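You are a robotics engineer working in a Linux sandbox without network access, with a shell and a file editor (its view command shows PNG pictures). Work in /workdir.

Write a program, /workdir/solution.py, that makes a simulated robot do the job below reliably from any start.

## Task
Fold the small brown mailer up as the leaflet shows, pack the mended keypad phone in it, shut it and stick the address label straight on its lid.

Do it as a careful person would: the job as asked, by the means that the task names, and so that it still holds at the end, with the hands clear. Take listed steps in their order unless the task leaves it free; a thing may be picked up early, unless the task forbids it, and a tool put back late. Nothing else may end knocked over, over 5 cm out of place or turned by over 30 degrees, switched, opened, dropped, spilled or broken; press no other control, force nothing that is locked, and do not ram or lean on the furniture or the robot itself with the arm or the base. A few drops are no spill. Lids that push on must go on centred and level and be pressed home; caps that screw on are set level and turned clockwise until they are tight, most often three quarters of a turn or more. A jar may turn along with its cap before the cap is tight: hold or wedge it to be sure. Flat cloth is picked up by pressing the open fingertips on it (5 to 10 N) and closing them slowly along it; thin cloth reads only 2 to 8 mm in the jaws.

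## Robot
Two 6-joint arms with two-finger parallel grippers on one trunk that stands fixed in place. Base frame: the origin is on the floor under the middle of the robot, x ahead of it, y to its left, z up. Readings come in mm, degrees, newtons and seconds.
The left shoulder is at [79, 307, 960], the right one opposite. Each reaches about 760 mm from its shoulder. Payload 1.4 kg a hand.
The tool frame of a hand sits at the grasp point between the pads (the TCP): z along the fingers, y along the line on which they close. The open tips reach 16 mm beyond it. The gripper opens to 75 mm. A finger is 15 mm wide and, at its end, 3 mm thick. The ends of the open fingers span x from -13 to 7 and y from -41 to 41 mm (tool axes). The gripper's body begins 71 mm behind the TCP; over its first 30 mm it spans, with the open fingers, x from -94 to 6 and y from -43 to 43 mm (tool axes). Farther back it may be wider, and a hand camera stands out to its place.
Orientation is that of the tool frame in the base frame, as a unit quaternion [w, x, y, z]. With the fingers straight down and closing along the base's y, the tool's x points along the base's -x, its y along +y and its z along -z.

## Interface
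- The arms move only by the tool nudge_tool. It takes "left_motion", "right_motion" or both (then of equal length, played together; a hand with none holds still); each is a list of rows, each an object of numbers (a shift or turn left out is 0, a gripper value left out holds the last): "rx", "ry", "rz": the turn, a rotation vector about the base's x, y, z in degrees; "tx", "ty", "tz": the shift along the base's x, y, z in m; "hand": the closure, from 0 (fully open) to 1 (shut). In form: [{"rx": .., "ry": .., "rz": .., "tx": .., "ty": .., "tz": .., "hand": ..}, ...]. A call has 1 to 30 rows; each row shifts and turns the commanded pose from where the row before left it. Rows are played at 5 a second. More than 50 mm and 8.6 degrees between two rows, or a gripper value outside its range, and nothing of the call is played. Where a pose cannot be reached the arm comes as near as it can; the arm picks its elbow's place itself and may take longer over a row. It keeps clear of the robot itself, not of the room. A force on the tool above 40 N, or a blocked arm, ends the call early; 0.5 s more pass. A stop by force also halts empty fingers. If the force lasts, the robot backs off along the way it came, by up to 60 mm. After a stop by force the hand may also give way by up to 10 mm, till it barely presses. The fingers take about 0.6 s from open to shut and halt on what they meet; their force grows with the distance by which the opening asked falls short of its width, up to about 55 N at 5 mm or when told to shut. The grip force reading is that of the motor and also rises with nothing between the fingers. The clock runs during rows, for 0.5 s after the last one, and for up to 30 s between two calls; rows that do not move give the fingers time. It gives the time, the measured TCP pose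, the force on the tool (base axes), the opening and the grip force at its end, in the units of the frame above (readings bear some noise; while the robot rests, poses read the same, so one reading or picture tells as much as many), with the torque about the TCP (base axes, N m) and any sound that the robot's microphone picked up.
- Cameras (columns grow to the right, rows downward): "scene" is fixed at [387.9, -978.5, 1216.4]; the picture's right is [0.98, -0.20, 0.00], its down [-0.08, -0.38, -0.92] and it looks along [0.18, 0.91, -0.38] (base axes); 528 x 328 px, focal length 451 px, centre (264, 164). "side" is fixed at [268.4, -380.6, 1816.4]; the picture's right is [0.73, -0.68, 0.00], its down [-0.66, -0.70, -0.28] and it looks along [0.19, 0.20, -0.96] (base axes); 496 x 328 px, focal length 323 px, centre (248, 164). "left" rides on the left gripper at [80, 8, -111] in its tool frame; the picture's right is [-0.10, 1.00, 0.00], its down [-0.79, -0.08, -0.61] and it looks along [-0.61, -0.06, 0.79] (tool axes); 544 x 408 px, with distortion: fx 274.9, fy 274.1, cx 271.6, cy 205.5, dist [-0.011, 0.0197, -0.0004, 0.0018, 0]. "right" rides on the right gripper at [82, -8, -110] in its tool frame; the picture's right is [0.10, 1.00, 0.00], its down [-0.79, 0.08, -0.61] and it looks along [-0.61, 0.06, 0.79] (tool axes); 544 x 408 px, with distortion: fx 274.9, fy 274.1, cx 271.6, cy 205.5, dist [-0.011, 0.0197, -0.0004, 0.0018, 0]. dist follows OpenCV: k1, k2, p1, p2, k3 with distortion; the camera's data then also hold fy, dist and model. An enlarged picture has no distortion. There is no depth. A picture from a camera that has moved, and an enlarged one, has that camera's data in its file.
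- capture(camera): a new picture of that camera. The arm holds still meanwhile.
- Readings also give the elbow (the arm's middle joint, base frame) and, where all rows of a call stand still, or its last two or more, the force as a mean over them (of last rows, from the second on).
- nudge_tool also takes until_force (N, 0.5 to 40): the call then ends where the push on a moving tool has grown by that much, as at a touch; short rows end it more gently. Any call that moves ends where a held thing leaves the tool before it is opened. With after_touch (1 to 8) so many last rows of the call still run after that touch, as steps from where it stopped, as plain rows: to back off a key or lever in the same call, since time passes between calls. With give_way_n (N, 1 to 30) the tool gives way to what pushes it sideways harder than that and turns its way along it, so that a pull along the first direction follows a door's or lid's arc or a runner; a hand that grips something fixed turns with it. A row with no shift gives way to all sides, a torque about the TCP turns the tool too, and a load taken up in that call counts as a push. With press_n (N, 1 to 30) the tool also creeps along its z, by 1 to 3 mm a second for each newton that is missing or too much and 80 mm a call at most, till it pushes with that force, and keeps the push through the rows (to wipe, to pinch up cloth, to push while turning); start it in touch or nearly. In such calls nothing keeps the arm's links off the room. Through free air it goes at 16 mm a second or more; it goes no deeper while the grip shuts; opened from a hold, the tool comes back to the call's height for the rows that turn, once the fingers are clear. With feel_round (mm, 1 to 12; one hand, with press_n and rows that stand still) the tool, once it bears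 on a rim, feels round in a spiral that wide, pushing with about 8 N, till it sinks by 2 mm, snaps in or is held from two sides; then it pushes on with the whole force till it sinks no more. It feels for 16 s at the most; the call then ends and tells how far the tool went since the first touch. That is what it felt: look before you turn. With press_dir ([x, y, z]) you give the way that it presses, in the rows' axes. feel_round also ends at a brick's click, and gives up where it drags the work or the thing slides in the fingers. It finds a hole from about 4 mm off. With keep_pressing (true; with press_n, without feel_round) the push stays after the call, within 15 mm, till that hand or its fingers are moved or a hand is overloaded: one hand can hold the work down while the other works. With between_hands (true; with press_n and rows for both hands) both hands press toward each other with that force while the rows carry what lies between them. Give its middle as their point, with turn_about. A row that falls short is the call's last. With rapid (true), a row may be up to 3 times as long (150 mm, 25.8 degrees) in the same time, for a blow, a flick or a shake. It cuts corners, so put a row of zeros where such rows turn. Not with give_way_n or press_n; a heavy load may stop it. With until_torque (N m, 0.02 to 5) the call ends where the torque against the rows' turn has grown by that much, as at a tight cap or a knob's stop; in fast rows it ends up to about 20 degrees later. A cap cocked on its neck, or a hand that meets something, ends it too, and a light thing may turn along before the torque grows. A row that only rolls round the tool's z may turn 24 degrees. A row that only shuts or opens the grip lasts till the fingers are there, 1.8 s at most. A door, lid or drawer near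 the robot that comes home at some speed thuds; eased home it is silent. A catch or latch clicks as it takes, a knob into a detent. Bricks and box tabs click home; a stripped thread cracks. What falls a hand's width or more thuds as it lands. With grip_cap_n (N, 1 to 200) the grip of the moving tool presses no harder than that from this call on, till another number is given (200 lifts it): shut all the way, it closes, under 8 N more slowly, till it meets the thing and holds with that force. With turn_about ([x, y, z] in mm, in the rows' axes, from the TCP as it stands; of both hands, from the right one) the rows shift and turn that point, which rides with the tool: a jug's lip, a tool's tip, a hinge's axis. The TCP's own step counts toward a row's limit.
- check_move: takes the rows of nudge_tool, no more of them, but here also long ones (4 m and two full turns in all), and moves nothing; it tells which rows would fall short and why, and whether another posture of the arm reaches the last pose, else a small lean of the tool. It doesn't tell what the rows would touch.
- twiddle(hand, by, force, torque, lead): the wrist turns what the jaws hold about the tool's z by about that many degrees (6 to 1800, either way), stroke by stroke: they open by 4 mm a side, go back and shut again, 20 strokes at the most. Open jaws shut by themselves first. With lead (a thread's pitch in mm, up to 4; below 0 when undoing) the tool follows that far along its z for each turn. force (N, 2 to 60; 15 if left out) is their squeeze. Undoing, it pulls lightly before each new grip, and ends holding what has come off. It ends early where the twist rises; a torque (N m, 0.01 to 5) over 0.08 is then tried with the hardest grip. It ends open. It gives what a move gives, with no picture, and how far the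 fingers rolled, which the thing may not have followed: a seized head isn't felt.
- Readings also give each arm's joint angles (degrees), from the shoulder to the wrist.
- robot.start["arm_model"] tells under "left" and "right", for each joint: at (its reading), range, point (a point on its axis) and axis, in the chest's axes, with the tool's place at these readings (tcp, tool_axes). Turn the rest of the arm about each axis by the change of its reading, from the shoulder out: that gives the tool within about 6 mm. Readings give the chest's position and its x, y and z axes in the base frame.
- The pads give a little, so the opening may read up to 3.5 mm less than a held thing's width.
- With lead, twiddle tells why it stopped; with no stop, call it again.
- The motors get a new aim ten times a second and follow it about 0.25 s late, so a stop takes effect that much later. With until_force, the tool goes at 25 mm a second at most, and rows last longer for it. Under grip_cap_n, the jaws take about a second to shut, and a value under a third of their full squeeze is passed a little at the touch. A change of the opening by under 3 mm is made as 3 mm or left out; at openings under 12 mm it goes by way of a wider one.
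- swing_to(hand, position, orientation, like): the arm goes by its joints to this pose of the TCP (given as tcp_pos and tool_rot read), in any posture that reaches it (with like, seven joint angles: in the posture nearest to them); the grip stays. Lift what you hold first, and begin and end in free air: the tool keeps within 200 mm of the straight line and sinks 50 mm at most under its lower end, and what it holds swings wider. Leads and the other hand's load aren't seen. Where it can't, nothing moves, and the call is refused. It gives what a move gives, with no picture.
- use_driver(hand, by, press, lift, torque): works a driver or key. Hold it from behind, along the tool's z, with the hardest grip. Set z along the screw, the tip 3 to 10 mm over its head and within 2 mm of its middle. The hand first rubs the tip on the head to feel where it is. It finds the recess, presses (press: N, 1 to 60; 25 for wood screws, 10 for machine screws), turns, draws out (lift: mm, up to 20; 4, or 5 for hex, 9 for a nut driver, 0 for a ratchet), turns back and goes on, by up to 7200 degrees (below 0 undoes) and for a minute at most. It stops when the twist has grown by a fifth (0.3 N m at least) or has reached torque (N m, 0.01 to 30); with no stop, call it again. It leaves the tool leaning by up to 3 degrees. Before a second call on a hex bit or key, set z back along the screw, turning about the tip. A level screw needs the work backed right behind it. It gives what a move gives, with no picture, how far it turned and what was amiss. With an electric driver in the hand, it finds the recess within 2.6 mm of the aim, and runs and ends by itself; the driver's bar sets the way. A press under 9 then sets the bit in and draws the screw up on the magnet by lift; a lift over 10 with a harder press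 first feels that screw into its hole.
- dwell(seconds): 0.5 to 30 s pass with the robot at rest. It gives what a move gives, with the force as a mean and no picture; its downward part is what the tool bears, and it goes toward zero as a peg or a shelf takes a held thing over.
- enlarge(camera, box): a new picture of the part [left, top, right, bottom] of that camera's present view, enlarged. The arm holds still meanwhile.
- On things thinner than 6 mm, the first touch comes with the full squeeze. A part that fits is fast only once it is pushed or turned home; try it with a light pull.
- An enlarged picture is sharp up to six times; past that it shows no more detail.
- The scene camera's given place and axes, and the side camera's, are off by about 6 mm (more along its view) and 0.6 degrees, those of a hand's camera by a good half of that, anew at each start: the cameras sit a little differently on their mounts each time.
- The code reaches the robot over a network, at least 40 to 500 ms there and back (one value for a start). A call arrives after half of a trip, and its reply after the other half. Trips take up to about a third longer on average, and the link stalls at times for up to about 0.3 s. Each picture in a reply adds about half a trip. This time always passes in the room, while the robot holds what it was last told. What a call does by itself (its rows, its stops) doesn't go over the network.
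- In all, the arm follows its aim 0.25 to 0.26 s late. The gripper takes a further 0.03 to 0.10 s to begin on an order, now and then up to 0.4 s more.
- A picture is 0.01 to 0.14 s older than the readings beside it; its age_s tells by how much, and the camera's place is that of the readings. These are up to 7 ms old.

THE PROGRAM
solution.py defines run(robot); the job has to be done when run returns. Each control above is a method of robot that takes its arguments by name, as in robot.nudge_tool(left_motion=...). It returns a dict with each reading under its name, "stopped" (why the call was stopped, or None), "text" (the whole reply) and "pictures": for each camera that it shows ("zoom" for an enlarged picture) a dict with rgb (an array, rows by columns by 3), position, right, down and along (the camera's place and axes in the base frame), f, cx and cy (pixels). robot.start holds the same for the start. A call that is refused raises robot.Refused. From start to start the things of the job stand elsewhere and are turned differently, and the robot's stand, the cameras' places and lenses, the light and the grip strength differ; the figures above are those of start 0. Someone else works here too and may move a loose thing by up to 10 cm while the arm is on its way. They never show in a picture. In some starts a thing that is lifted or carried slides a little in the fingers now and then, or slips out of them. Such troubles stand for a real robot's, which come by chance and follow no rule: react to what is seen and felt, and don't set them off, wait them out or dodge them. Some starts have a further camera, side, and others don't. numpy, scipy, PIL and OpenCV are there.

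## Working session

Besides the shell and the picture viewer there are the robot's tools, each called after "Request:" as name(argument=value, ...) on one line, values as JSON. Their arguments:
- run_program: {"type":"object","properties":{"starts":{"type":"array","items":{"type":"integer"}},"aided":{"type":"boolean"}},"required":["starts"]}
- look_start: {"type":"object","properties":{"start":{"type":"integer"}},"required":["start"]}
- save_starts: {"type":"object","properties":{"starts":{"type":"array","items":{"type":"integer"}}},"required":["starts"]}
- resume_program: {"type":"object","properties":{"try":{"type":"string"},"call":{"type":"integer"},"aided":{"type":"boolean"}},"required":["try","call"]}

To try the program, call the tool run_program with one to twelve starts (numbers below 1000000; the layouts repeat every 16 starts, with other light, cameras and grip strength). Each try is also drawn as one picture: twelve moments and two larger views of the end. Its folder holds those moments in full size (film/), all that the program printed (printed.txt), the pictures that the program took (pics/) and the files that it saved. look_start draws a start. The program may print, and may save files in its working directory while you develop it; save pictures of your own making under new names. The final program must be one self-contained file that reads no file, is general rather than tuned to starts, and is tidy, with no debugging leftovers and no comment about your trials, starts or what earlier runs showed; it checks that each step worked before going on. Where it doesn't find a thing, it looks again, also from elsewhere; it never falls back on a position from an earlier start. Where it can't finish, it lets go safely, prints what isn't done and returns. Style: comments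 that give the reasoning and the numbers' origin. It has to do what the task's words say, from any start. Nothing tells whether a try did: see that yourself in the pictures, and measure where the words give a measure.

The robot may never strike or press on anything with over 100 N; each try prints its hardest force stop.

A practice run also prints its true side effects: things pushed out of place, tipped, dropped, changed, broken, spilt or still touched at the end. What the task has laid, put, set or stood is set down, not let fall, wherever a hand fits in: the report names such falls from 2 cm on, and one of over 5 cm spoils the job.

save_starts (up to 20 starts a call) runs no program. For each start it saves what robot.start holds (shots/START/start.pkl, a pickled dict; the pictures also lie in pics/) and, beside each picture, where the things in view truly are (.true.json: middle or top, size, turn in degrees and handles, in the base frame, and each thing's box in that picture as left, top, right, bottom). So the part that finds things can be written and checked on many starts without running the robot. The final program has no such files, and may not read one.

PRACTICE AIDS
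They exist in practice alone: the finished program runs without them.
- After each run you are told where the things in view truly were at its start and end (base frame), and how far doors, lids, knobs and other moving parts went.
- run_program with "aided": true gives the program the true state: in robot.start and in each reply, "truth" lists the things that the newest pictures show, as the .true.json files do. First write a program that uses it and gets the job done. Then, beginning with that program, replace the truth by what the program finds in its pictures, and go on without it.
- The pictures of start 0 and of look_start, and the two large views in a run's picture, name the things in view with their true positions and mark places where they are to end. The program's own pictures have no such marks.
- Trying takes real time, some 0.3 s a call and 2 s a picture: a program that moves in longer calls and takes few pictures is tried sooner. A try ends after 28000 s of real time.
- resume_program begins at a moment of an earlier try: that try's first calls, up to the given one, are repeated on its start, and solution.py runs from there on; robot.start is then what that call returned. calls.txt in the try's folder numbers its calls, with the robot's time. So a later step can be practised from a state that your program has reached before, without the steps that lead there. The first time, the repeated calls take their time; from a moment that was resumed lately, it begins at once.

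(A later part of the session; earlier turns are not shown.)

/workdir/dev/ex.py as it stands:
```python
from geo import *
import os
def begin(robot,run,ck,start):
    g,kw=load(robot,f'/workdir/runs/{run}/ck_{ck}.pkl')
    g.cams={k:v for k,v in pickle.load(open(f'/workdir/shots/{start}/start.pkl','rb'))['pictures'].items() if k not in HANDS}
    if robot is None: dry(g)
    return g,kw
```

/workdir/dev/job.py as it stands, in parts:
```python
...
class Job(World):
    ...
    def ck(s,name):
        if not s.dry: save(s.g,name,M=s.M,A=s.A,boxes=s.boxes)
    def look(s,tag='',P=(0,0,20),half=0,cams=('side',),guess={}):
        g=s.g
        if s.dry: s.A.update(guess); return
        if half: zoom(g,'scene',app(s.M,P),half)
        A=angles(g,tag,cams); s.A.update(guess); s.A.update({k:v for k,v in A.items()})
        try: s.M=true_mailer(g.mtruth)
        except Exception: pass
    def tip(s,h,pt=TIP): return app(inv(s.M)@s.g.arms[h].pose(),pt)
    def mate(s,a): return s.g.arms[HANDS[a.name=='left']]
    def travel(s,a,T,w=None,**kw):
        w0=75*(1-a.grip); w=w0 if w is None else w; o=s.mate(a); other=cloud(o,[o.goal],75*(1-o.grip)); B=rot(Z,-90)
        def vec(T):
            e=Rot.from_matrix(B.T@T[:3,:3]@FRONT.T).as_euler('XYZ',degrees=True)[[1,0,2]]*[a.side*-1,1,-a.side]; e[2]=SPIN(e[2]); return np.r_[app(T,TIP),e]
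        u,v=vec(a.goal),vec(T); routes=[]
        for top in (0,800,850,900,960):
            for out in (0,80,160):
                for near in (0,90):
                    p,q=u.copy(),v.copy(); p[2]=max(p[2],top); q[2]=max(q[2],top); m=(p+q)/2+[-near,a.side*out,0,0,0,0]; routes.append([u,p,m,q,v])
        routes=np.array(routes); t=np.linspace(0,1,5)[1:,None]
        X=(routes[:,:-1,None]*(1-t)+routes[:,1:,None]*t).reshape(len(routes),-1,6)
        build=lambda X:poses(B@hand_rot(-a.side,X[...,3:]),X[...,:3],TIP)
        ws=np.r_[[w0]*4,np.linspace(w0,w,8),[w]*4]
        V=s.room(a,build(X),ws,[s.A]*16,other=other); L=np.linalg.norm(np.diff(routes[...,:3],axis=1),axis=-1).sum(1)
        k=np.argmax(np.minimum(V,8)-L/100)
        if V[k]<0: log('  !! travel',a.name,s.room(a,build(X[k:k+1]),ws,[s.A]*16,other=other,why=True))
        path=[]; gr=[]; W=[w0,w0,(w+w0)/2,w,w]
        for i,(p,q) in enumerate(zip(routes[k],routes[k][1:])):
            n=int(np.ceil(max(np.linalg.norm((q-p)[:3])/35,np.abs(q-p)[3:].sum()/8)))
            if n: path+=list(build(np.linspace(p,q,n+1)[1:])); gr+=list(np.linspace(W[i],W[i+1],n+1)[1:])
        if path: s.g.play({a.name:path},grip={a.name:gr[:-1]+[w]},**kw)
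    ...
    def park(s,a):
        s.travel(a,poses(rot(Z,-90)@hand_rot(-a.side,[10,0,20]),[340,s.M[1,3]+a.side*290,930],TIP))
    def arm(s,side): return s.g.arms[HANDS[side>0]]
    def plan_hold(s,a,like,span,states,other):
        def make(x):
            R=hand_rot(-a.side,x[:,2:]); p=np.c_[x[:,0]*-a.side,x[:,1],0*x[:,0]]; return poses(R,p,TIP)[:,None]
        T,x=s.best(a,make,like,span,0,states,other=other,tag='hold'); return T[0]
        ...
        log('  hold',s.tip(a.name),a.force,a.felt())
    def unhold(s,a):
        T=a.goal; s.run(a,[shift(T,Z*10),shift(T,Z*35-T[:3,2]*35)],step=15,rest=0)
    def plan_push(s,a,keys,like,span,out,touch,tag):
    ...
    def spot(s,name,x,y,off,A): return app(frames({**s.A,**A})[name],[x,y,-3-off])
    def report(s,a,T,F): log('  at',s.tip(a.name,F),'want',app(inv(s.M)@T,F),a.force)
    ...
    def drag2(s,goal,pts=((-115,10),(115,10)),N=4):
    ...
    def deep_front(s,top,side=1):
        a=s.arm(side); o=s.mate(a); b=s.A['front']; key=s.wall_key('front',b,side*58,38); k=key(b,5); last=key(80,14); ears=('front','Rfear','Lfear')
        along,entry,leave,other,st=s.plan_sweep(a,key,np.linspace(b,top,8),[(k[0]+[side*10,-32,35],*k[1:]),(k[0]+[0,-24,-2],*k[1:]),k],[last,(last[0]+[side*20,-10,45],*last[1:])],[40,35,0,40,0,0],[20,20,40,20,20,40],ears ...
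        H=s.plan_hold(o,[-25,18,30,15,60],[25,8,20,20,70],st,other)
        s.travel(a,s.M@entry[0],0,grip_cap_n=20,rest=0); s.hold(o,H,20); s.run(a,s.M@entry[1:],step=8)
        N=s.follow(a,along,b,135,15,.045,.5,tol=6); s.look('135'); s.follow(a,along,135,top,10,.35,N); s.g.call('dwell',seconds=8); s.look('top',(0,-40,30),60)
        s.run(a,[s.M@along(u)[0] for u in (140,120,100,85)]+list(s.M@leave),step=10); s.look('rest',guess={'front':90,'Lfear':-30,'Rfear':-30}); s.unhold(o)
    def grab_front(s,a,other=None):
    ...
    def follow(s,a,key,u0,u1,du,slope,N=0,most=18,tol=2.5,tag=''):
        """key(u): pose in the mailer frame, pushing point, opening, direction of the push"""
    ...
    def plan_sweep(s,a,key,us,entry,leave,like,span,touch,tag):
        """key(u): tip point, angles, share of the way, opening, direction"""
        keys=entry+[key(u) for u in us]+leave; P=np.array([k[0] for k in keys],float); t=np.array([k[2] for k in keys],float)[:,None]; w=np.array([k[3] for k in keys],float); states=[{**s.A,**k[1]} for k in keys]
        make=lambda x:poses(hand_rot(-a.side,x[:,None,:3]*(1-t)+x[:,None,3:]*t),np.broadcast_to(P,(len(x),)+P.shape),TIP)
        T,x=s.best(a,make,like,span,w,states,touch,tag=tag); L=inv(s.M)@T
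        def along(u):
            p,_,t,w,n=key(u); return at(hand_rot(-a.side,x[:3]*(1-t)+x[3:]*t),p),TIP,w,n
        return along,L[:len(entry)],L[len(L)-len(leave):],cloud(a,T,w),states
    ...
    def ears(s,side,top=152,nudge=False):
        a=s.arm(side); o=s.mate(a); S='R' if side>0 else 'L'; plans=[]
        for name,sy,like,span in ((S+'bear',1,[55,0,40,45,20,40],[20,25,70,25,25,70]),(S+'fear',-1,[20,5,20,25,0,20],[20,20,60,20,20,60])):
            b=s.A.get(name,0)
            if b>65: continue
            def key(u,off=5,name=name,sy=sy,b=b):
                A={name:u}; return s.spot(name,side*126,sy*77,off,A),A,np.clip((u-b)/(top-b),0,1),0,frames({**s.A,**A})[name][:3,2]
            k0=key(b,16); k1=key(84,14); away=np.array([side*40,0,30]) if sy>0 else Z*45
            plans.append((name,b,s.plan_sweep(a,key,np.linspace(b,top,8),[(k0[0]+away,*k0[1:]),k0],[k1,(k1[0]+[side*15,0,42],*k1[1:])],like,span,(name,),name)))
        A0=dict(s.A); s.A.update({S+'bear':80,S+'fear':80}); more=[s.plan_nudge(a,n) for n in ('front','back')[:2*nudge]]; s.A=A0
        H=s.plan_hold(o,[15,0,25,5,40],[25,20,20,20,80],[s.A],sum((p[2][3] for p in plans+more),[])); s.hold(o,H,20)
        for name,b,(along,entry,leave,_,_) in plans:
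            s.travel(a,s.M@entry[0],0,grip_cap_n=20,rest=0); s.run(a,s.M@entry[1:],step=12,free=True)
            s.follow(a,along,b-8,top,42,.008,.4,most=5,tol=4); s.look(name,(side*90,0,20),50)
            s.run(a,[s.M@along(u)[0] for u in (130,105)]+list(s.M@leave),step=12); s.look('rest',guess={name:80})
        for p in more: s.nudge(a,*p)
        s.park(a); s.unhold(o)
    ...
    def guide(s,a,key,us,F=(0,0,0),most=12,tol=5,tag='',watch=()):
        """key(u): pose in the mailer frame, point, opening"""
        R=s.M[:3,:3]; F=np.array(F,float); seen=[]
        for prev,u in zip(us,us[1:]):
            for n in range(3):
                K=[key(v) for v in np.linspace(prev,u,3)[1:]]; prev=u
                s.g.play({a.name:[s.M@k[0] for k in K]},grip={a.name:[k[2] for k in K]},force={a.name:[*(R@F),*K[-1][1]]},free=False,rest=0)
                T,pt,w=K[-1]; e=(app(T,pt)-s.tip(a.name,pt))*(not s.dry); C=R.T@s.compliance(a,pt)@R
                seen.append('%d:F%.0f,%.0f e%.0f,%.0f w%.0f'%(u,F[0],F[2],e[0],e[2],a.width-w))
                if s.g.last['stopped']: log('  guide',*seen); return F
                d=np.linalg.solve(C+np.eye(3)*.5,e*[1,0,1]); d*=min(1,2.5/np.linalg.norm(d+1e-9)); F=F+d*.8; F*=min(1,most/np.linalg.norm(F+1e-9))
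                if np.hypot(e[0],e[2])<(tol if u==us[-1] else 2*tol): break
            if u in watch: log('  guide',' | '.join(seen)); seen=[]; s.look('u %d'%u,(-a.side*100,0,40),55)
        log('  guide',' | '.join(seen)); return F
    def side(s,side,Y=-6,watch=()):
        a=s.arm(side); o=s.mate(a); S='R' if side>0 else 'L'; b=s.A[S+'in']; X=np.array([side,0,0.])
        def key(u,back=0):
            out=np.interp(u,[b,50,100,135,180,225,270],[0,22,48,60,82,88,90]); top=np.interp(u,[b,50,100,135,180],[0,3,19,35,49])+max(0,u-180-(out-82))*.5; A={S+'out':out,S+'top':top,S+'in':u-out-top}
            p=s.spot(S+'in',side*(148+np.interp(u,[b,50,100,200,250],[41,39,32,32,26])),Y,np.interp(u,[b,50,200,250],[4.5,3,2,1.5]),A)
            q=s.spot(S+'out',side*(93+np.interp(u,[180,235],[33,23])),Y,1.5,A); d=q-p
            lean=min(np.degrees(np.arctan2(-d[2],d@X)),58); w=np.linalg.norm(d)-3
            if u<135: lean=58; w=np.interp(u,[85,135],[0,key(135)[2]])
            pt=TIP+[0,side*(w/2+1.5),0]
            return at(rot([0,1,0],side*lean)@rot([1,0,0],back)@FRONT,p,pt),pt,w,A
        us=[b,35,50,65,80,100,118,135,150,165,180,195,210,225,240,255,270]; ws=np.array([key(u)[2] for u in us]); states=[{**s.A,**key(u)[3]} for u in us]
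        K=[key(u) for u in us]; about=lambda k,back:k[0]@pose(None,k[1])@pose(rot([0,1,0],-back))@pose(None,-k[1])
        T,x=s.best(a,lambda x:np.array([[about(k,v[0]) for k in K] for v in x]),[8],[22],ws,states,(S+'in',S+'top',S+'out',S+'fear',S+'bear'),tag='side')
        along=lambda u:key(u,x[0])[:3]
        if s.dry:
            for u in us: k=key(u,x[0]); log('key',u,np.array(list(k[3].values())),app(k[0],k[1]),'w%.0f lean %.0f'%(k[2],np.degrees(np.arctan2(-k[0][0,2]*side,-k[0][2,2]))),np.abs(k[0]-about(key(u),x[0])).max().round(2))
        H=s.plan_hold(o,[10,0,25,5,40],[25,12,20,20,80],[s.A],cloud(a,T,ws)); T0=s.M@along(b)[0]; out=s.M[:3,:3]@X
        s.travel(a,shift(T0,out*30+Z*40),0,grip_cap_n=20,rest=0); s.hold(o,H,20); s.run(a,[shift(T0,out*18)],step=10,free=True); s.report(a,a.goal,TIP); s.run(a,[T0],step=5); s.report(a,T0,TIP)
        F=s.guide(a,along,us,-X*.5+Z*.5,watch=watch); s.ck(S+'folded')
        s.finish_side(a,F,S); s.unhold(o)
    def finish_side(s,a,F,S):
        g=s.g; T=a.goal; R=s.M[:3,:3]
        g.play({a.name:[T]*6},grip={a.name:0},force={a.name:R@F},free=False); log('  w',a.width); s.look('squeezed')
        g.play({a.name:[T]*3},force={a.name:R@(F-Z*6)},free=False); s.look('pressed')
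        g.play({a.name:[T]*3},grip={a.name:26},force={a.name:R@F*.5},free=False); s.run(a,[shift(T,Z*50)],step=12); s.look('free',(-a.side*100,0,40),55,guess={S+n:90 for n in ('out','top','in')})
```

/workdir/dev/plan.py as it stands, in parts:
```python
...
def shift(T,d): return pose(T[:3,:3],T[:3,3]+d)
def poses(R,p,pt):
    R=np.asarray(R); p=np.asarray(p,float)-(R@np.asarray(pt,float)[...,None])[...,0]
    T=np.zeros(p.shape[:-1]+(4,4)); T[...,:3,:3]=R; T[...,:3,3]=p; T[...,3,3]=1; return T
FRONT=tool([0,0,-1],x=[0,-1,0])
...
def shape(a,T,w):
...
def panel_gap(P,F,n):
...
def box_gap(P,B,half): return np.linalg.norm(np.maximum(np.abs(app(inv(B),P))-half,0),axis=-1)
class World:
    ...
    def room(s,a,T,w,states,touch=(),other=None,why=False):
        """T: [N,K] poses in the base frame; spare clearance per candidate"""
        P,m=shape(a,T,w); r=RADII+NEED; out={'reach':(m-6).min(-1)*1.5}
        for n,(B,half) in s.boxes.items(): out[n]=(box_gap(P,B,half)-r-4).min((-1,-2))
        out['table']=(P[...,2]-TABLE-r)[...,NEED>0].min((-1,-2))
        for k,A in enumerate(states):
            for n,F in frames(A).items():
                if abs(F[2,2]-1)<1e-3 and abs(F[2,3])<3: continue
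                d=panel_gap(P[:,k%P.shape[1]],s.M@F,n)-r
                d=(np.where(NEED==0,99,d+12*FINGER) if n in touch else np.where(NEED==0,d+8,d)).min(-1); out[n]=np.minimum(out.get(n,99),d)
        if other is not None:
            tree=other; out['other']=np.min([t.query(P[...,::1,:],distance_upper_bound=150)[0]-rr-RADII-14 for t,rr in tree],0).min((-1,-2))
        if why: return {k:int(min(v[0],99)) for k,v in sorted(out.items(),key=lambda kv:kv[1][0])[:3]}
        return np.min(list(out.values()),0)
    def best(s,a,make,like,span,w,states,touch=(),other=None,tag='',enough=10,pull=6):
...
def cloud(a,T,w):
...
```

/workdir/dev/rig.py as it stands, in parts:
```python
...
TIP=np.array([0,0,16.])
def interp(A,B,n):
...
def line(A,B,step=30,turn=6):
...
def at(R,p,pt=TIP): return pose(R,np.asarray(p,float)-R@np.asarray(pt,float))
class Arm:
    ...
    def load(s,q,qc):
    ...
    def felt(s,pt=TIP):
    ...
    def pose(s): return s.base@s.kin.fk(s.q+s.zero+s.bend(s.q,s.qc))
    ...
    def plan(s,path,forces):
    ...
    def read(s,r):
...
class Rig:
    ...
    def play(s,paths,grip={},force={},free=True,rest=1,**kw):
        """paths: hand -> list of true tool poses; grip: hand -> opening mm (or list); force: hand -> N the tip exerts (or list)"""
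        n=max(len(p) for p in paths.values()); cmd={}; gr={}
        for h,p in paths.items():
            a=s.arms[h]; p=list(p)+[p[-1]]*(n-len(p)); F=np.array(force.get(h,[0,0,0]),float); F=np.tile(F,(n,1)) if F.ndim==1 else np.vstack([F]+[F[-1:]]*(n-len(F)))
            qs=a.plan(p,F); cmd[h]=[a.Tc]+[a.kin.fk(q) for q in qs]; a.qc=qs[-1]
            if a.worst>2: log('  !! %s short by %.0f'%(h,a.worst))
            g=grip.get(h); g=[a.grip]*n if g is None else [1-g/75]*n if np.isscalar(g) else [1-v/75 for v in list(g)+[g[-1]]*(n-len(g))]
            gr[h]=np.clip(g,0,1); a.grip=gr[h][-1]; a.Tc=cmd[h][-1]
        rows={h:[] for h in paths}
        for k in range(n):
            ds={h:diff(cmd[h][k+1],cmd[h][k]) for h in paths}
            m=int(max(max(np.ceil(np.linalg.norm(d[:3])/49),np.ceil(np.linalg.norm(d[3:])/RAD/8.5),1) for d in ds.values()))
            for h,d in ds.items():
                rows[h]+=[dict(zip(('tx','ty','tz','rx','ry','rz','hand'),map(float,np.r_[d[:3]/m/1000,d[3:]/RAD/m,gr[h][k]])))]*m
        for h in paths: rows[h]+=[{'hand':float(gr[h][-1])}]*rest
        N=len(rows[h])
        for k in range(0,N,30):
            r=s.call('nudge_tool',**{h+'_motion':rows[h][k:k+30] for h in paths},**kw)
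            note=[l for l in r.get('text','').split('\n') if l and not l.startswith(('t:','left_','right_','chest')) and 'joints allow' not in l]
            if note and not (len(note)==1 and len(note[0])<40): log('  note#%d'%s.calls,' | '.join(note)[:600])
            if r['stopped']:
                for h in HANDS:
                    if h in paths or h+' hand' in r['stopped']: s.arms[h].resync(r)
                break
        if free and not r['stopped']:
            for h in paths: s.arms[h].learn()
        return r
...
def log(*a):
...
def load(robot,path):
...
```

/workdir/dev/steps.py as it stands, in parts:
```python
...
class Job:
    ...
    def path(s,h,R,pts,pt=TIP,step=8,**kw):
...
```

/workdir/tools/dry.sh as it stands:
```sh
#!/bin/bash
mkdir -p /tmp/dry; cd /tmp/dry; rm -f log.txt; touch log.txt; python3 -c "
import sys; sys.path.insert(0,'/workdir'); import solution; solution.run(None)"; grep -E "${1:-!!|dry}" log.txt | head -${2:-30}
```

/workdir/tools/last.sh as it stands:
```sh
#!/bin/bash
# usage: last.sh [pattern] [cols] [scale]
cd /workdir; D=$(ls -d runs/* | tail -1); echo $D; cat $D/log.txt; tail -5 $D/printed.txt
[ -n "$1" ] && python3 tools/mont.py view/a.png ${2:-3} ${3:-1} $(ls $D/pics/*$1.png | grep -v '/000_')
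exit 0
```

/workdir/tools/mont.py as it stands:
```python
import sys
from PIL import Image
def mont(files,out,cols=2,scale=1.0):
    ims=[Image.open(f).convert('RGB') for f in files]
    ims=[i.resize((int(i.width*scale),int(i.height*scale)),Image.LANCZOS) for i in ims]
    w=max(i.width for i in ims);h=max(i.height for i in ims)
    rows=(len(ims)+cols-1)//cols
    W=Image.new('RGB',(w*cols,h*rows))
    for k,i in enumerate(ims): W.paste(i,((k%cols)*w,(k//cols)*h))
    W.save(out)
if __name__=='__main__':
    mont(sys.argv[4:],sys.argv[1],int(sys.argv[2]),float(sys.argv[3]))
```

```bash
cd /workdir; cat > solution.py <<'E'
import sys; sys.path.insert(0,'/workdir/dev')
from job import *
def run(robot):
    g,kw=begin(robot,'037_start10','walls',10); j=Job(g,**kw); j.A['Rbear']=0
    c=g.call; n0=g.calls
    def call(name,**k):
        r=c(name,**k)
        if name=='nudge_tool':
            log(g.calls,[h for h in k if 'motion' in h],len(k.get('left_motion',k.get('right_motion'))),'L',j.tip('left'),r['left_ft_force'],r['left_ft_torque'],r['left_grip_force'],r['left_width'],'R',j.tip('right'),r['right_ft_force'],r['stopped'])
            if r['stopped']: log(r['text']); raise StopIteration
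        if g.calls>n0+12: raise StopIteration
        return r
    g.call=call
    try: j.ears(1)
    except StopIteration: pass
E
tools/dry.sh 'plan|!!|room|aim|\{'
```

```text
  plan Rbear right [39 23 33 45 40 74] {'Rin': 3, 'Rwing': 3, 'feeder': 5}
  plan Rfear right [21 18 11 33 -1 80] {'front': 6, 'tuck': 6, 'Rwing': 7}
  plan hold left [24  0 34 13 78] {'other': 11, 'front': 16, 'Lin': 18}
```

Request:
resume_program(try="037_start10", call=251, aided=true)

```text
start 10: the program ran to its end; ended at 396 s after 13 calls; force stops 0; side effects: post box is still touched; picture: runs/039_start10/film.png
truly, at the start (base frame, mm): small brown mailer middle [401.0, 29.0, 741.0], turned -82.0 degrees; mended keypad phone middle [525.0, 246.0, 748.0], turned -43.0 degrees; small brown mailer inside top [405.0, 29.0, 743.0], turned -82.0 degrees; address label middle [524.0, -251.0, 815.0], turned -97.0 degrees; small brown mailer left inner wall middle [376.0, 199.0, 741.0], turned to 0.0 degrees (shut 90.0, open 0.0); small brown mailer left wall top middle [380.0, 172.0, 741.0], turned to 0.0 degrees (shut 90.0, open 0.0); label feeder middle [562.0, -256.0, 777.0], turned -97.0 degrees; small brown mailer left front ear middle [309.0, 130.0, 741.0], turned to -0.0 degrees (shut 90.0, open 0.0); small brown mailer left outer wall middle [384.0, 145.0, 741.0], turned to 0.0 degrees (shut 90.0, open 0.0); small brown mailer right inner wall middle [425.0, -141.0, 741.0], turned to 0.0 degrees (shut 90.0, open 0.0); small brown mailer right front ear middle [341.0, -94.0, 741.0], turned to -0.0 degrees (shut 90.0, open 0.0); small brown mailer right wall top middle [421.0, -115.0, 741.0], turned to 0.0 degrees (shut 90.0, open 0.0); small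 brown mailer left back ear middle [461.0, 151.0, 741.0], turned to 0.0 degrees (shut 90.0, open 0.0)
truly, at the end (base frame, mm): small brown mailer middle [395.0, 13.0, 741.0], turned -71.0 degrees; mended keypad phone middle [448.0, 310.0, 748.0], turned 0.0 degrees; small brown mailer inside top [399.0, 14.0, 743.0], turned -71.0 degrees; address label middle [524.0, -251.0, 815.0], turned -97.0 degrees; small brown mailer front wall middle [346.0, -4.0, 765.0], turned to 94.6 degrees (shut 90.0, open 0.0); small brown mailer right back ear middle [462.0, -67.0, 769.0], turned to 72.9 degrees (shut 90.0, open 0.0); small brown mailer back wall middle [452.0, 32.0, 765.0], turned to 76.1 degrees (shut 90.0, open 0.0); small brown mailer right lid wing middle [500.0, -56.0, 841.0], turned to 1.5 degrees (shut 90.0, open 0.0); small brown mailer right outer wall middle [433.0, -98.0, 741.0], turned to -0.0 degrees (shut 90.0, open 0.0); small brown mailer right wall top middle [442.0, -124.0, 742.0], turned to 0.5 degrees (shut 90.0, open 0.0); small brown mailer right inner wall middle [450.0, -148.0, 751.0], turned to 23.9 degrees (shut 90.0, open 0.0); small brown mailer left outer wall middle [358.0, 124.0, 742.0], turned to 0.0 degrees (shut 90.0, open 0.0); small brown mailer right front ear middle [367.0, -111.0, 765.0], turned to -38.4 degrees (shut 90.0, open 0.0); small brown mailer left front ear middle [297.0, 93.0, 765.0], turned to -40.9 degrees (shut 90.0, open 0.0); small brown mailer left back ear middle [416.0, 139.0, 763.0], turned to -0.5 degrees (shut 90.0, open 0.0); small brown mailer left wall top middle [349.0, 150.0, 742.0], turned to 0.5 degrees (shut 90.0, open 0.0)
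truly, parts that move: small brown mailer left inner wall turns from 90 (shut) to 0 (open) degrees: 0 at the start, 0 to 20.2 on the way, 20.2 at the end; small brown mailer left wall top turns from 90 (shut) to 0 (open) degrees: 0 at the start, 0 to 0.5 on the way, 0.5 at the end; small brown mailer left front ear turns from 90 (shut) to 0 (open) degrees: -0 at the start, -40.9 to -0 on the way, -40.9 at the end; small brown mailer left outer wall turns from 90 (shut) to 0 (open) degrees: 0 at the start, 0 to 0 on the way, 0 at the end; small brown mailer right inner wall turns from 90 (shut) to 0 (open) degrees: 0 at the start, 0 to 23.9 on the way, 23.9 at the end; small brown mailer right front ear turns from 90 (shut) to 0 (open) degrees: -0 at the start, -38.4 to -0 on the way, -38.4 at the end; small brown mailer right wall top turns from 90 (shut) to 0 (open) degrees: 0 at the start, 0 to 0.5 on the way, 0.5 at the end; small brown mailer left back ear turns from 90 (shut) to 0 (open) degrees: 0 at the start, -0.5 to 0 on the way, -0.5 at the end
```

```bash
cd /workdir; tools/last.sh | grep -v plan | cut -c1-420
```

```text
runs/039_start10
252 ['left_motion'] 10 L [-41.2 -10.2  54. ] [0.8, -0.1, 1.8] [0.06, 0.07, 0.03] 16.9 0.0 R [ 259.8 -140.6  189.9] [-1.6, -0.3, -2.8] None
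253 ['left_motion'] 4 L [-23.5   1.7  10.5] [-2.2, 3.7, 0.6] [0.02, 0.1, -0.08] 16.2 0.0 R [ 260.3 -140.7  190.1] [-0.6, 0.9, -2.7] None
254 ['left_motion'] 5 L [-26.3  -3.8  -2.2] [-1.7, 1.8, 25.8] [-0.06, -0.08, -0.05] 16.7 0.0 R [ 260.4 -140.6  190.3] [-1.4, 0.5, -2.4] None
  hold [-26.3  -3.8  -2.2] [-1.7  1.8 25.8] [  0.1  -0.5 -19. ]
255 ['right_motion'] 10 L [-26.5  -4.2  -2.8] [-2.8, 3.5, 25.2] [-0.09, -0.19, -0.05] 16.3 0.0 R [165.8  73.   46.7] [-6.5, 0.1, -0.3] None
256 ['right_motion'] 6 L [-26.5  -4.1  -2.8] [-2.0, 2.4, 25.1] [-0.02, -0.11, 0.0] 16.4 0.0 R [167.2  87.7  29.9] [5.6, -7.4, 13.2] None
257 ['right_motion'] 5 L [-26.7  -4.1  -2.7] [-2.2, 3.3, 26.7] [-0.1, -0.17, -0.04] 17.2 0.0 R [122.1  44.1  24.1] [6.5, -0.8, -1.4] None
258 ['right_motion'] 5 L [-26.9  -3.9  -2.7] [-1.3, 3.0, 25.1] [-0.12, -0.08, -0.04] 16.4 0.0 R [96.7 16.9 20.7] [4.1, 0.6, -3.7] None
259 ['right_motion'] 5 L [-27.   -3.8  -2.7] [-2.5, 3.0, 25.2] [-0.1, -0.09, -0.04] 16.9 0.0 R [76.8 16.8 20.4] [0.5, -1.6, 1.8] None
260 ['right_motion'] 4 L [-27.   -3.8  -2.7] [-1.7, 3.1, 25.8] [-0.03, -0.12, 0.02] 16.4 0.0 R [56.8 29.6 21.1] [0.6, -1.7, 2.6] None
  follow  34>33(0.7N e1 p2 f-0.1) 76>92(1.2N e-10 p7 f-0.1) 118>119(0.3N e0 p8 f0.4) 152>150(0.7N e2 p7 f1.1)
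   [Rbear #262] ([395.0, 13.0, 741.0], -71.0, 0) Lfear=-40 Rbear=141 Rfear=-38 Rin=23 Rwing=1 back=76 front=94 lid=1 | seen 12
263 ['right_motion'] 11 L [-26.   -3.7  -2.7] [-2.3, 3.1, 26.0] [-0.13, -0.18, -0.01] 16.7 0.0 R [117.1  22.3  65. ] [-0.4, 0.4, -4.0] None
```

```bash
cd /workdir; grep -v plan runs/034_start10/log.txt | cut -c1-330; python3 tools/mont.py view/a.png 4 0.7 $(ls runs/034_start10/pics/*zoom.png)
```

```text
  hold [18.  -1.1  2.9] [-4.2 -3.1 23.1] [  1.2   1.  -19. ]
  at [-208.3   -0.     7.8] want [-207.4   -6.     5.6] [-1.3  1.9  4.3]
  at [-188.9   -4.9    6. ] want [-189.4   -6.     5.6] [0.7 1.9 3.9]
  guide 35:F0,0 e-2,-0 w0 | 50:F-0,1 e1,3 w0 | 65:F-0,1 e1,0 w0
   [u 65 #298] ([432.0, 9.0, 741.0], -74.0, 0) Lbear=80 Lfear=81 Lin=37 Lout=22 Ltop=9 Rbear=75 Rfear=80 back=64 front=67 | seen 12
  guide 80:F0,1 e0,-1 w0 | 100:F0,1 e-2,-5 w0 | 118:F1,0 e-1,-2 w0 | 135:F1,-0 e-3,-8 w-0
   [u 135 #304] ([432.0, 9.0, 741.0], -74.0, 0) Lbear=81 Lfear=82 Lin=38 Lout=73 Ltop=9 Lwing=1 Rbear=75 Rfear=80 back=64 front=67 | seen 12
  guide 150:F1,-2 e-3,-6 w1 | 165:F1,-2 e-7,-8 w0 | 165:F-0,-3 e-4,-5 w0 | 180:F-0,-3 e-4,-4 w-1
   [u 180 #310] ([432.0, 9.0, 741.0], -74.0, 0) Lbear=111 Lfear=115 Lin=48 Lout=98 Ltop=26 Lwing=1 Rbear=75 Rfear=80 back=64 front=67 | seen 12
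  guide 195:F-1,-4 e-2,-3 w2 | 210:F-1,-4 e-7,-10 w0 | 210:F-0,-6 e-6,-9 w0 | 210:F0,-8 e-7,-8 w0 | 225:F0,-10 e-9,-15 w2 | 225:F1,-11 e-8,-14 w2 | 225:F1,-11 e-8,-13 w2
   [u 225 #319] ([432.0, 9.0, 741.0], -74.0, 0) Lbear=116 Lfear=119 Lin=61 Lout=100 Ltop=38 Lwing=1 Rbear=75 Rfear=80 back=65 front=66 | seen 12
  guide 240:F1,-11 e-12,-18 w8 | 240:F1,-11 e-11,-17 w8 | 240:F1,-11 e-11,-17 w7 | 255:F1,-11 e-15,-21 w13 | 255:F1,-11 e-13,-20 w13 | 255:F1,-11 e-13,-19 w12 | 270:F1,-11 e-17,-24 w18 | 270:F1,-11 e-16,-23 w17 | 270:F1,-11 e-15,-23 w17
   [u 270 #330] ([432.0, 9.0, 741.0], -74.0, 0) Lbear=114 Lfear=116 Lin=76 Lout=98 Ltop=29 Lwing=1 Rbear=75 Rfear=80 back=67 front=68 | seen 12
  guide 
== checkpoint Lfolded call 330 t 511.1
  w 26.0
   [squeezed #332] ([432.0, 9.0, 741.0], -74.0, 0) Lbear=112 Lfear=114 Lin=84 Lout=98 Ltop=23 Lwing=1 Rbear=75 Rfear=80 back=68 front=69 | seen 12
   [pressed #334] ([432.0, 9.0, 741.0], -74.0, 0) Lbear=111 Lfear=113 Lin=86 Lout=98 Ltop=23 Lwing=1 Rbear=75 Rfear=80 back=68 front=69 | seen 12
   [free #338] ([432.0, 9.0, 741.0], -74.0, 0) Lbear=80 Lfear=81 Lin=64 Lout=70 Ltop=24 Lwing=1 Rbear=75 Rfear=80 back=67 front=67 | seen 12
   [end #343] ([432.0, 8.0, 741.0], -74.0, 0) Lbear=80 Lfear=81 Lin=53 Lout=57 Ltop=20 Lwing=1 Rfear=80 Rin=23 Rwing=50 | seen 11
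== checkpoint side1 call 343 t 527.1
```

View /workdir/view/a.png

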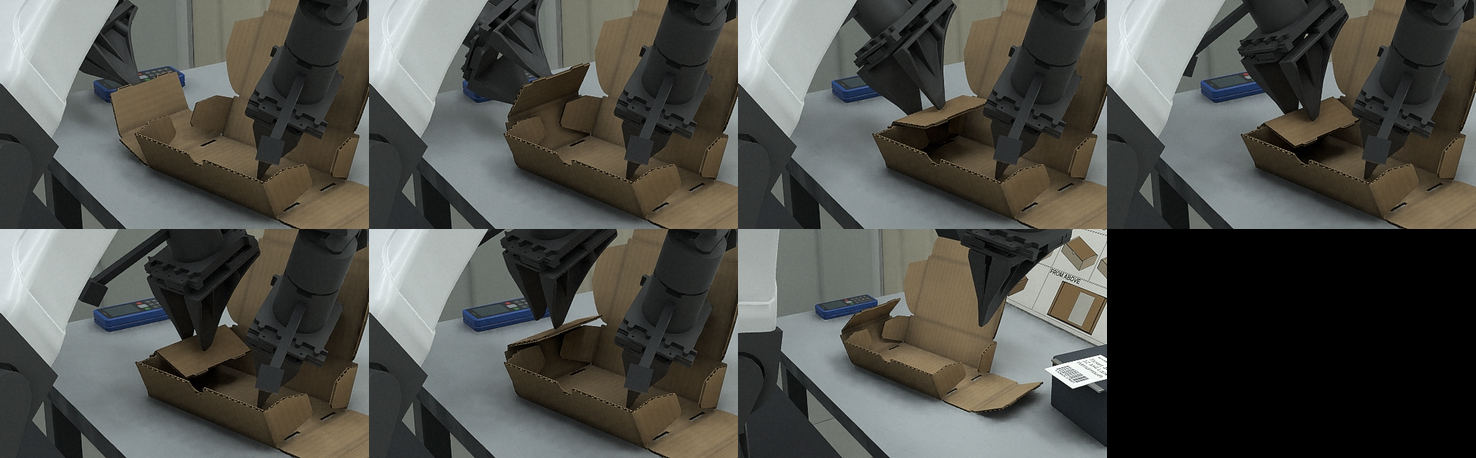

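```bash
cd /workdir; python3 - <<'E'
import sys; sys.path.insert(0,'dev')
from job import *
g,kw=begin(None,'037_start10','back',10); print(kw['boxes'],kw['A'],kw['M'])
print(np.degrees(g.left.kin.lim).T)
import json
for t in json.load(open('shots/10/pics/000_scene.true.json')) if os.path.exists('shots/10/pics/000_scene.true.json') else []:
    if 'label' in str(t): print(t)
E
ls shots/10 shots/10/pics; rm -f log.txt
```

```text
{'trunk': (array([[  1.,   0.,   0.,   0.],
       [  0.,   1.,   0.,   0.],
       [  0.,   0.,   1., 426.],
       [  0.,   0.,   0.,   1.]]), array([168, 900, 426])), 'feeder': (array([[  -0.1,    1. ,    0. ,  562. ],
       [  -1. ,   -0.1,    0. , -256. ],
       [   0. ,    0. ,    1. ,  777. ],
       [   0. ,    0. ,    0. ,    1. ]]), array([60, 59, 38])), 'phone': (array([[  1.,   0.,   0., 450.],
       [  0.,   1.,   0., 310.],
       [  0.,   0.,   1., 748.],
       [  0.,   0.,   0.,   1.]]), array([56, 24,  9]))} {'Rin': 23, 'Lin': 20, 'Rtop': 0, 'Ltop': 0, 'Rfear': 0, 'Lfear': 0, 'Rout': 0, 'Lout': 0, 'Rbear': -30, 'Lbear': 0, 'front': 32, 'Lwing': 0, 'back': 83, 'lid': 0, 'Rwing': 0, 'tuck': -1} [[  0.3   1.    0.  397. ]
 [ -1.    0.3   0.   11. ]
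 [  0.    0.    1.  743. ]
 [  0.    0.    0.    1. ]]
[[-148.  -88.    2.  -88.    2. -118.]
 [ 173.  118.  175.   88.  178.  118.]]
shots/10:
pics
start.pkl

shots/10/pics:
000_left.json
000_left.png
000_left.true.json
000_right.json
000_right.png
000_right.true.json
000_scene.json
000_scene.png
000_scene.true.json
000_side.json
000_side.png
000_side.true.json
```

```bash
cd /workdir; python3 - <<'E'
p='dev/job.py'; t=open(p).read()
a=t.index("    def plan_hold("); b=t.index("    def unhold(")
t=t[:a]+'''    def plan_hold(s,a,like,span,states,other,w=40):
        """like: X to the hand's side, Y, tilt, azimuth; both fingertips level"""
        def make(x):
            R=Rot.from_euler('ZX',np.c_[x[:,3]*-a.side,x[:,2]],degrees=True).as_matrix()@FRONT; p=np.c_[x[:,0]*-a.side,x[:,1],0*x[:,0]]; return poses(R,p,TIP)[:,None]
        T,x=s.best(a,make,like,span,w,states,other=other,tag='hold'); return T[0]
    def hold(s,a,T,N=16,high=0,w=40):
        up=lambda d:shift(T,Z*d*.75-T[:3,2]*d*.25)
        s.travel(a,shift(up(50),Z*(15+high)),w,grip_cap_n=20,rest=0); s.run(a,[shift(T,Z*(10+high))],step=15,rest=0,free=True)
        for n in range(3):
            path=line(a.goal,shift(T,Z),5); k=len(path); path+=path[-1:]*3
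            r=s.g.play({a.name:path},force={a.name:[-Z*N*max(0,i+2-k)/4 for i in range(k+3)]},free=False,rest=0)
            if not r['stopped']: break
            N*=.8
        log('  hold',s.tip(a.name),'want',app(inv(s.M)@T,TIP),a.force,a.felt())
'''+t[b:]
t=t.replace("shift(T,Z*35-T[:3,2]*35)],step=15,rest=0)","shift(T,Z*50-T[:3,2]*15)],step=15,rest=0)")
t=t.replace("""keys=entry+[key(u) for u in us]+leave; P=""","""def dense(K): return [(p[0]*(1-f)+q[0]*f,(p if f<.5 else q)[1],p[2]*(1-f)+q[2]*f,p[3]*(1-f)+q[3]*f) for p,q in zip(K,K[1:]) for f in (0,1/3,2/3)]+K[-1:]
        entry=dense(entry); leave=dense(leave); keys=entry+[key(u) for u in us]+leave; P=""")
t=t.replace("t=np.linspace(0,1,5)[1:,None]","t=np.linspace(0,1,7)[1:,None]").replace("ws=np.r_[[w0]*4,np.linspace(w0,w,8),[w]*4]","ws=np.r_[[w0]*6,np.linspace(w0,w,12),[w]*6]").replace("[s.A]*16","[s.A]")
t=t.replace("""        if V[k]<0: log('  !! travel',a.name,s.room(a,build(X[k:k+1]),ws,[s.A],other=other,why=True))""","""        if V[k]<0: log('  !! travel',a.name,s.room(a,build(X[k:k+1]),ws,[s.A],other=other,why=True)); assert V[k]>-25""")
# deep front to the stop
t=t.replace("H=s.plan_hold(o,[-25,18,30,15,60],[25,8,20,20,70],st,other)","H=s.plan_hold(o,[-20,18,25,60],[25,8,20,60],st,other)")
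t=t.replace("s.hold(o,H,20)","s.hold(o,H)")
t=t.replace("N=s.follow(a,along,b,135,15,.045,.5,tol=6); s.look('135'); s.follow(a,along,135,top,10,.35,N); s.g.call","N=s.follow(a,along,b,top,15,.045,.5,most=8,tol=3); s.g.call")
t=t.replace("(140,120,100,85)]+list(s.M@leave),step=10); s.look('rest',guess={'front':90,'Lfear':-30,'Rfear':-30})","(120,100,80)]+list(s.M@leave),step=10); s.look('rest',guess={'front':82})")
t=t.replace("return s.spot(name,side*126,sy*77,off,A)","return s.spot(name,side*128,sy*69,off,A)")
t=t.replace("H=s.plan_hold(o,[15,0,25,5,40],[25,20,20,20,80],[s.A],sum(","H=s.plan_hold(o,[15,0,20,80],[25,10,20,40],[s.A],sum(")
a=t.index("    def side("); 
t=t[:a]+'''    def side(s,side,Y=-4,watch=()):
        a=s.arm(side); o=s.mate(a); S='R' if side>0 else 'L'; b=s.A[S+'in']; X=np.array([side,0,0.])
        # out, top, in, r, stand-off, lean, outer finger's X
        K=np.array([[0,0,b,41,4.5,58,0],[8,3,30,40,4,58,0],[22,9,37,39,3,56,0],[48,9,38,38,3,46,0],[70,10,39,38,2.5,34,0],[84,17,45,38,2,18,0],[90,28,54,38,1,0,0],
                    [86,38,60,37,1,-6,0],[85,39,61,37,1,-6,104],[84,52,72,36,1,-3,101],[85,65,82,34,1,0,99.5],[87,78,88,32,0,0,97.5],[90,90,90,30,0,0,94.5]],float)
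        def state(k):
            A={S+'out':k[0],S+'top':k[1],S+'in':k[2]}; return A,s.spot(S+'in',side*(148+k[3]),Y,k[4],A)
        W=[max(0,k[6]-side*state(k)[1][0]) for k in K]; K=np.c_[K,W]
        def key(u,back=0):
            k=[np.interp(u,np.arange(len(K)),c) for c in K.T]; A,p=state(k); w=k[7]; pt=TIP+[0,side*w/2,0]
            return at(rot([0,1,0],side*k[5])@rot([1,0,0],back)@FRONT,p,pt),pt,w,A
        us=np.arange(len(K)); states=[{**s.A,**key(u)[3]} for u in us]
        T,x=s.best(a,lambda x:np.array([[key(u,v[0])[0] for u in us] for v in x]),[8],[22],K[:,7],states,(S+'in',S+'top',S+'out',S+'fear',S+'bear'),tag='side')
        along=lambda u:key(u,x[0])[:3]
        H=s.plan_hold(o,[15,0,25,80],[25,8,20,30],[s.A],cloud(a,T,K[:,7])); T0=s.M@along(0)[0]; out=s.M[:3,:3]@X
        s.travel(a,shift(T0,out*30+Z*40),0,grip_cap_n=20,rest=0); s.hold(o,H); s.run(a,[shift(T0,out*18)],step=10,free=True); s.run(a,[T0],step=5); s.report(a,T0,TIP)
        F=s.guide(a,along,[0,1,2,3,4,5,6,7,7.33,7.66,8,9,10,11,12],-X*.5+Z*.5,watch=watch); s.ck(S+'folded')
        s.finish_side(a,F,S); s.unhold(o)
'''+t[t.index("    def finish_side("):]
t=t.replace("seen.append('%d:F","seen.append('%.1f:F").replace("s.look('u %d'%u,(-a.side*100,0,40),55)","s.look('u %d'%u,(-a.side*100,0,40),45)")
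open(p,'w').write(t)
p='dev/plan.py'; t=open(p).read()
t=t.replace("""d=panel_gap(P[:,k%P.shape[1]],s.M@F,n)-r
                d=(np.where(NEED==0,99,d+12*FINGER) if n in touch else np.where(NEED==0,d+8,d)).min(-1)""","""d=panel_gap(P[:,k%P.shape[1],None] if len(states)>1 else P,s.M@F,n)-r
                d=(np.where(NEED==0,99,d+12*FINGER) if n in touch else np.where(NEED==0,d+8,d)).min((-1,-2))""")
t=t.replace("box_gap(P,B,half)-r-4","box_gap(P,B,half)-r-(4 if n=='trunk' else 10)")
open(p,'w').write(t)
p='dev/rig.py'; t=open(p).read()
t=t.replace("if a.worst>2: log('  !! %s short by %.0f'%(h,a.worst))","if a.worst>2: log('  !! %s short by %.0f'%(h,a.worst)); assert a.worst<15")
open(p,'w').write(t)
E
cat > solution.py <<'E'
import sys; sys.path.insert(0,'/workdir/dev')
from job import *
def run(robot):
    g,kw=begin(robot,'037_start10','back',10); j=Job(g,**kw); j.A['Rbear']=0
    j.boxes['label']=(pose(rot(Z,-97),[524,-251,810]),np.array([30,45,8]))
    j.drag2(pose(rot(Z,-76),[400,52,743]),pts=((-118,-12),(118,-12)),N=5); j.park(g.left); j.park(g.right); j.look('dragged')
    j.deep_front(141); j.park(g.left); j.park(g.right); j.look('walls'); j.ck('walls')
    j.ears(1); j.park(g.left); j.ears(-1); j.park(g.right); j.look('end',(0,0,40),80,cams=('side','left','right')); j.ck('ears')
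    j.side(-1,watch=(4,6,8,10,12)); j.park(g.left); j.park(g.right); j.look('end',(0,0,40),80,cams=('side','left','right')); j.ck('side1')
E
time tools/dry.sh 'plan|!!|room|aim|\{'
```

```text
  !! travel left {'Lwing': -6, 'lid': -1, 'tuck': 0}
  plan front right [36 31 26 39 13  2] {'Rwing': 12, 'trunk': 13, 'front': 14}
  plan hold left [ 5 22 31  4] {'lid': 6, 'front': 6, 'other': 6}
  plan Rbear right [36 18 11 29 43 26] {'feeder': 6, 'Rwing': 7, 'table': 8}
  plan Rfear right [22 18 33 30  3 78] {'front': 10, 'tuck': 12, 'Rfear': 13}
  plan hold left [27  1 38 72] {'other': 10, 'Lin': 10, 'front': 10}
  plan Lbear left [51 11 15 27 42 26] {'Lwing': 10, 'Lfear': 10, 'phone': 11}
  plan Lfear left [28 17 80 25  6 42] {'front': 10, 'lid': 10, 'Lwing': 10}
  plan hold right [29  3 38 64] {'other': 9, 'tuck': 9, 'front': 9}
  plan side left [17] {'trunk': 6, 'lid': 6, 'Lwing': 6}
  plan hold right [40 -2 38 73] {'Rin': 4, 'tuck': 4, 'Rbear': 5}
  !! travel left {'trunk': -1, 'reach': 16, 'tuck': 28}
real	0m11.362s
user	0m11.401s
sys	0m0.159s
```

Request:
resume_program(try="037_start10", call=222, aided=true)

```text
start 10: the program ran to its end; ended at 538 s after 138 calls; force stops 0; side effects: none; picture: runs/040_start10/film.png
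truly, at the start (base frame, mm): small brown mailer middle [401.0, 29.0, 741.0], turned -82.0 degrees; mended keypad phone middle [525.0, 246.0, 748.0], turned -43.0 degrees; small brown mailer inside top [405.0, 29.0, 743.0], turned -82.0 degrees; address label middle [524.0, -251.0, 815.0], turned -97.0 degrees; small brown mailer left inner wall middle [376.0, 199.0, 741.0], turned to 0.0 degrees (shut 90.0, open 0.0); small brown mailer left wall top middle [380.0, 172.0, 741.0], turned to 0.0 degrees (shut 90.0, open 0.0); label feeder middle [562.0, -256.0, 777.0], turned -97.0 degrees; small brown mailer left front ear middle [309.0, 130.0, 741.0], turned to -0.0 degrees (shut 90.0, open 0.0); small brown mailer left outer wall middle [384.0, 145.0, 741.0], turned to 0.0 degrees (shut 90.0, open 0.0); small brown mailer right inner wall middle [425.0, -141.0, 741.0], turned to 0.0 degrees (shut 90.0, open 0.0); small brown mailer right front ear middle [341.0, -94.0, 741.0], turned to -0.0 degrees (shut 90.0, open 0.0); small brown mailer right wall top middle [421.0, -115.0, 741.0], turned to 0.0 degrees (shut 90.0, open 0.0); small brown mailer left back ear middle [461.0, 151.0, 741.0], turned to 0.0 degrees (shut 90.0, open 0.0)
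truly, at the end (base frame, mm): small brown mailer middle [400.0, 39.0, 741.0], turned -66.0 degrees; mended keypad phone middle [448.0, 310.0, 748.0], turned 0.0 degrees; small brown mailer inside top [404.0, 41.0, 743.0], turned -66.0 degrees; address label middle [524.0, -251.0, 815.0], turned -97.0 degrees; small brown mailer left inner wall middle [342.0, 167.0, 795.0], turned to 54.0 degrees (shut 90.0, open 0.0); small brown mailer left lid wing middle [447.0, 169.0, 834.0], turned to -1.4 degrees (shut 90.0, open 0.0); small brown mailer left wall top middle [344.0, 163.0, 770.0], turned to -0.2 degrees (shut 90.0, open 0.0); small brown mailer left back ear middle [399.0, 149.0, 771.0], turned to 63.4 degrees (shut 90.0, open 0.0); small brown mailer left outer wall middle [353.0, 143.0, 755.0], turned to 33.6 degrees (shut 90.0, open 0.0); small brown mailer right inner wall middle [470.0, -115.0, 751.0], turned to 23.8 degrees (shut 90.0, open 0.0); small brown mailer right front ear middle [405.0, -57.0, 768.0], turned to 90.4 degrees (shut 90.0, open 0.0); small brown mailer left front ear middle [326.0, 113.0, 768.0], turned to 70.0 degrees (shut 90.0, open 0.0); label feeder middle [562.0, -256.0, 777.0], turned -97.0 degrees; small brown mailer right wall top middle [460.0, -93.0, 742.0], turned to 0.5 degrees (shut 90.0, open 0.0); small brown mailer right outer wall middle [449.0, -68.0, 742.0], turned to 0.0 degrees (shut 90.0, open 0.0); small brown mailer tuck flap middle [515.0, 91.0, 899.0], turned to -1.0 degrees (shut 90.0, open 0.0)
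truly, parts that move: small brown mailer left inner wall turns from 90 (shut) to 0 (open) degrees: 0 at the start, 0 to 103.9 on the way, 54 at the end; small brown mailer left wall top turns from 90 (shut) to 0 (open) degrees: 0 at the start, -0.9 to 13.2 on the way, -0.2 at the end; small brown mailer left front ear turns from 90 (shut) to 0 (open) degrees: -0 at the start, -12.5 to 155.4 on the way, 70 at the end; small brown mailer left outer wall turns from 90 (shut) to 0 (open) degrees: 0 at the start, -0.8 to 78.8 on the way, 33.6 at the end; small brown mailer right inner wall turns from 90 (shut) to 0 (open) degrees: 0 at the start, 0 to 23.9 on the way, 23.8 at the end; small brown mailer right front ear turns from 90 (shut) to 0 (open) degrees: -0 at the start, -12.5 to 172 on the way, 90.4 at the end; small brown mailer right wall top turns from 90 (shut) to 0 (open) degrees: 0 at the start, 0 to 0.6 on the way, 0.5 at the end; small brown mailer left back ear turns from 90 (shut) to 0 (open) degrees: 0 at the start, -11 to 158 on the way, 63.4 at the end
```

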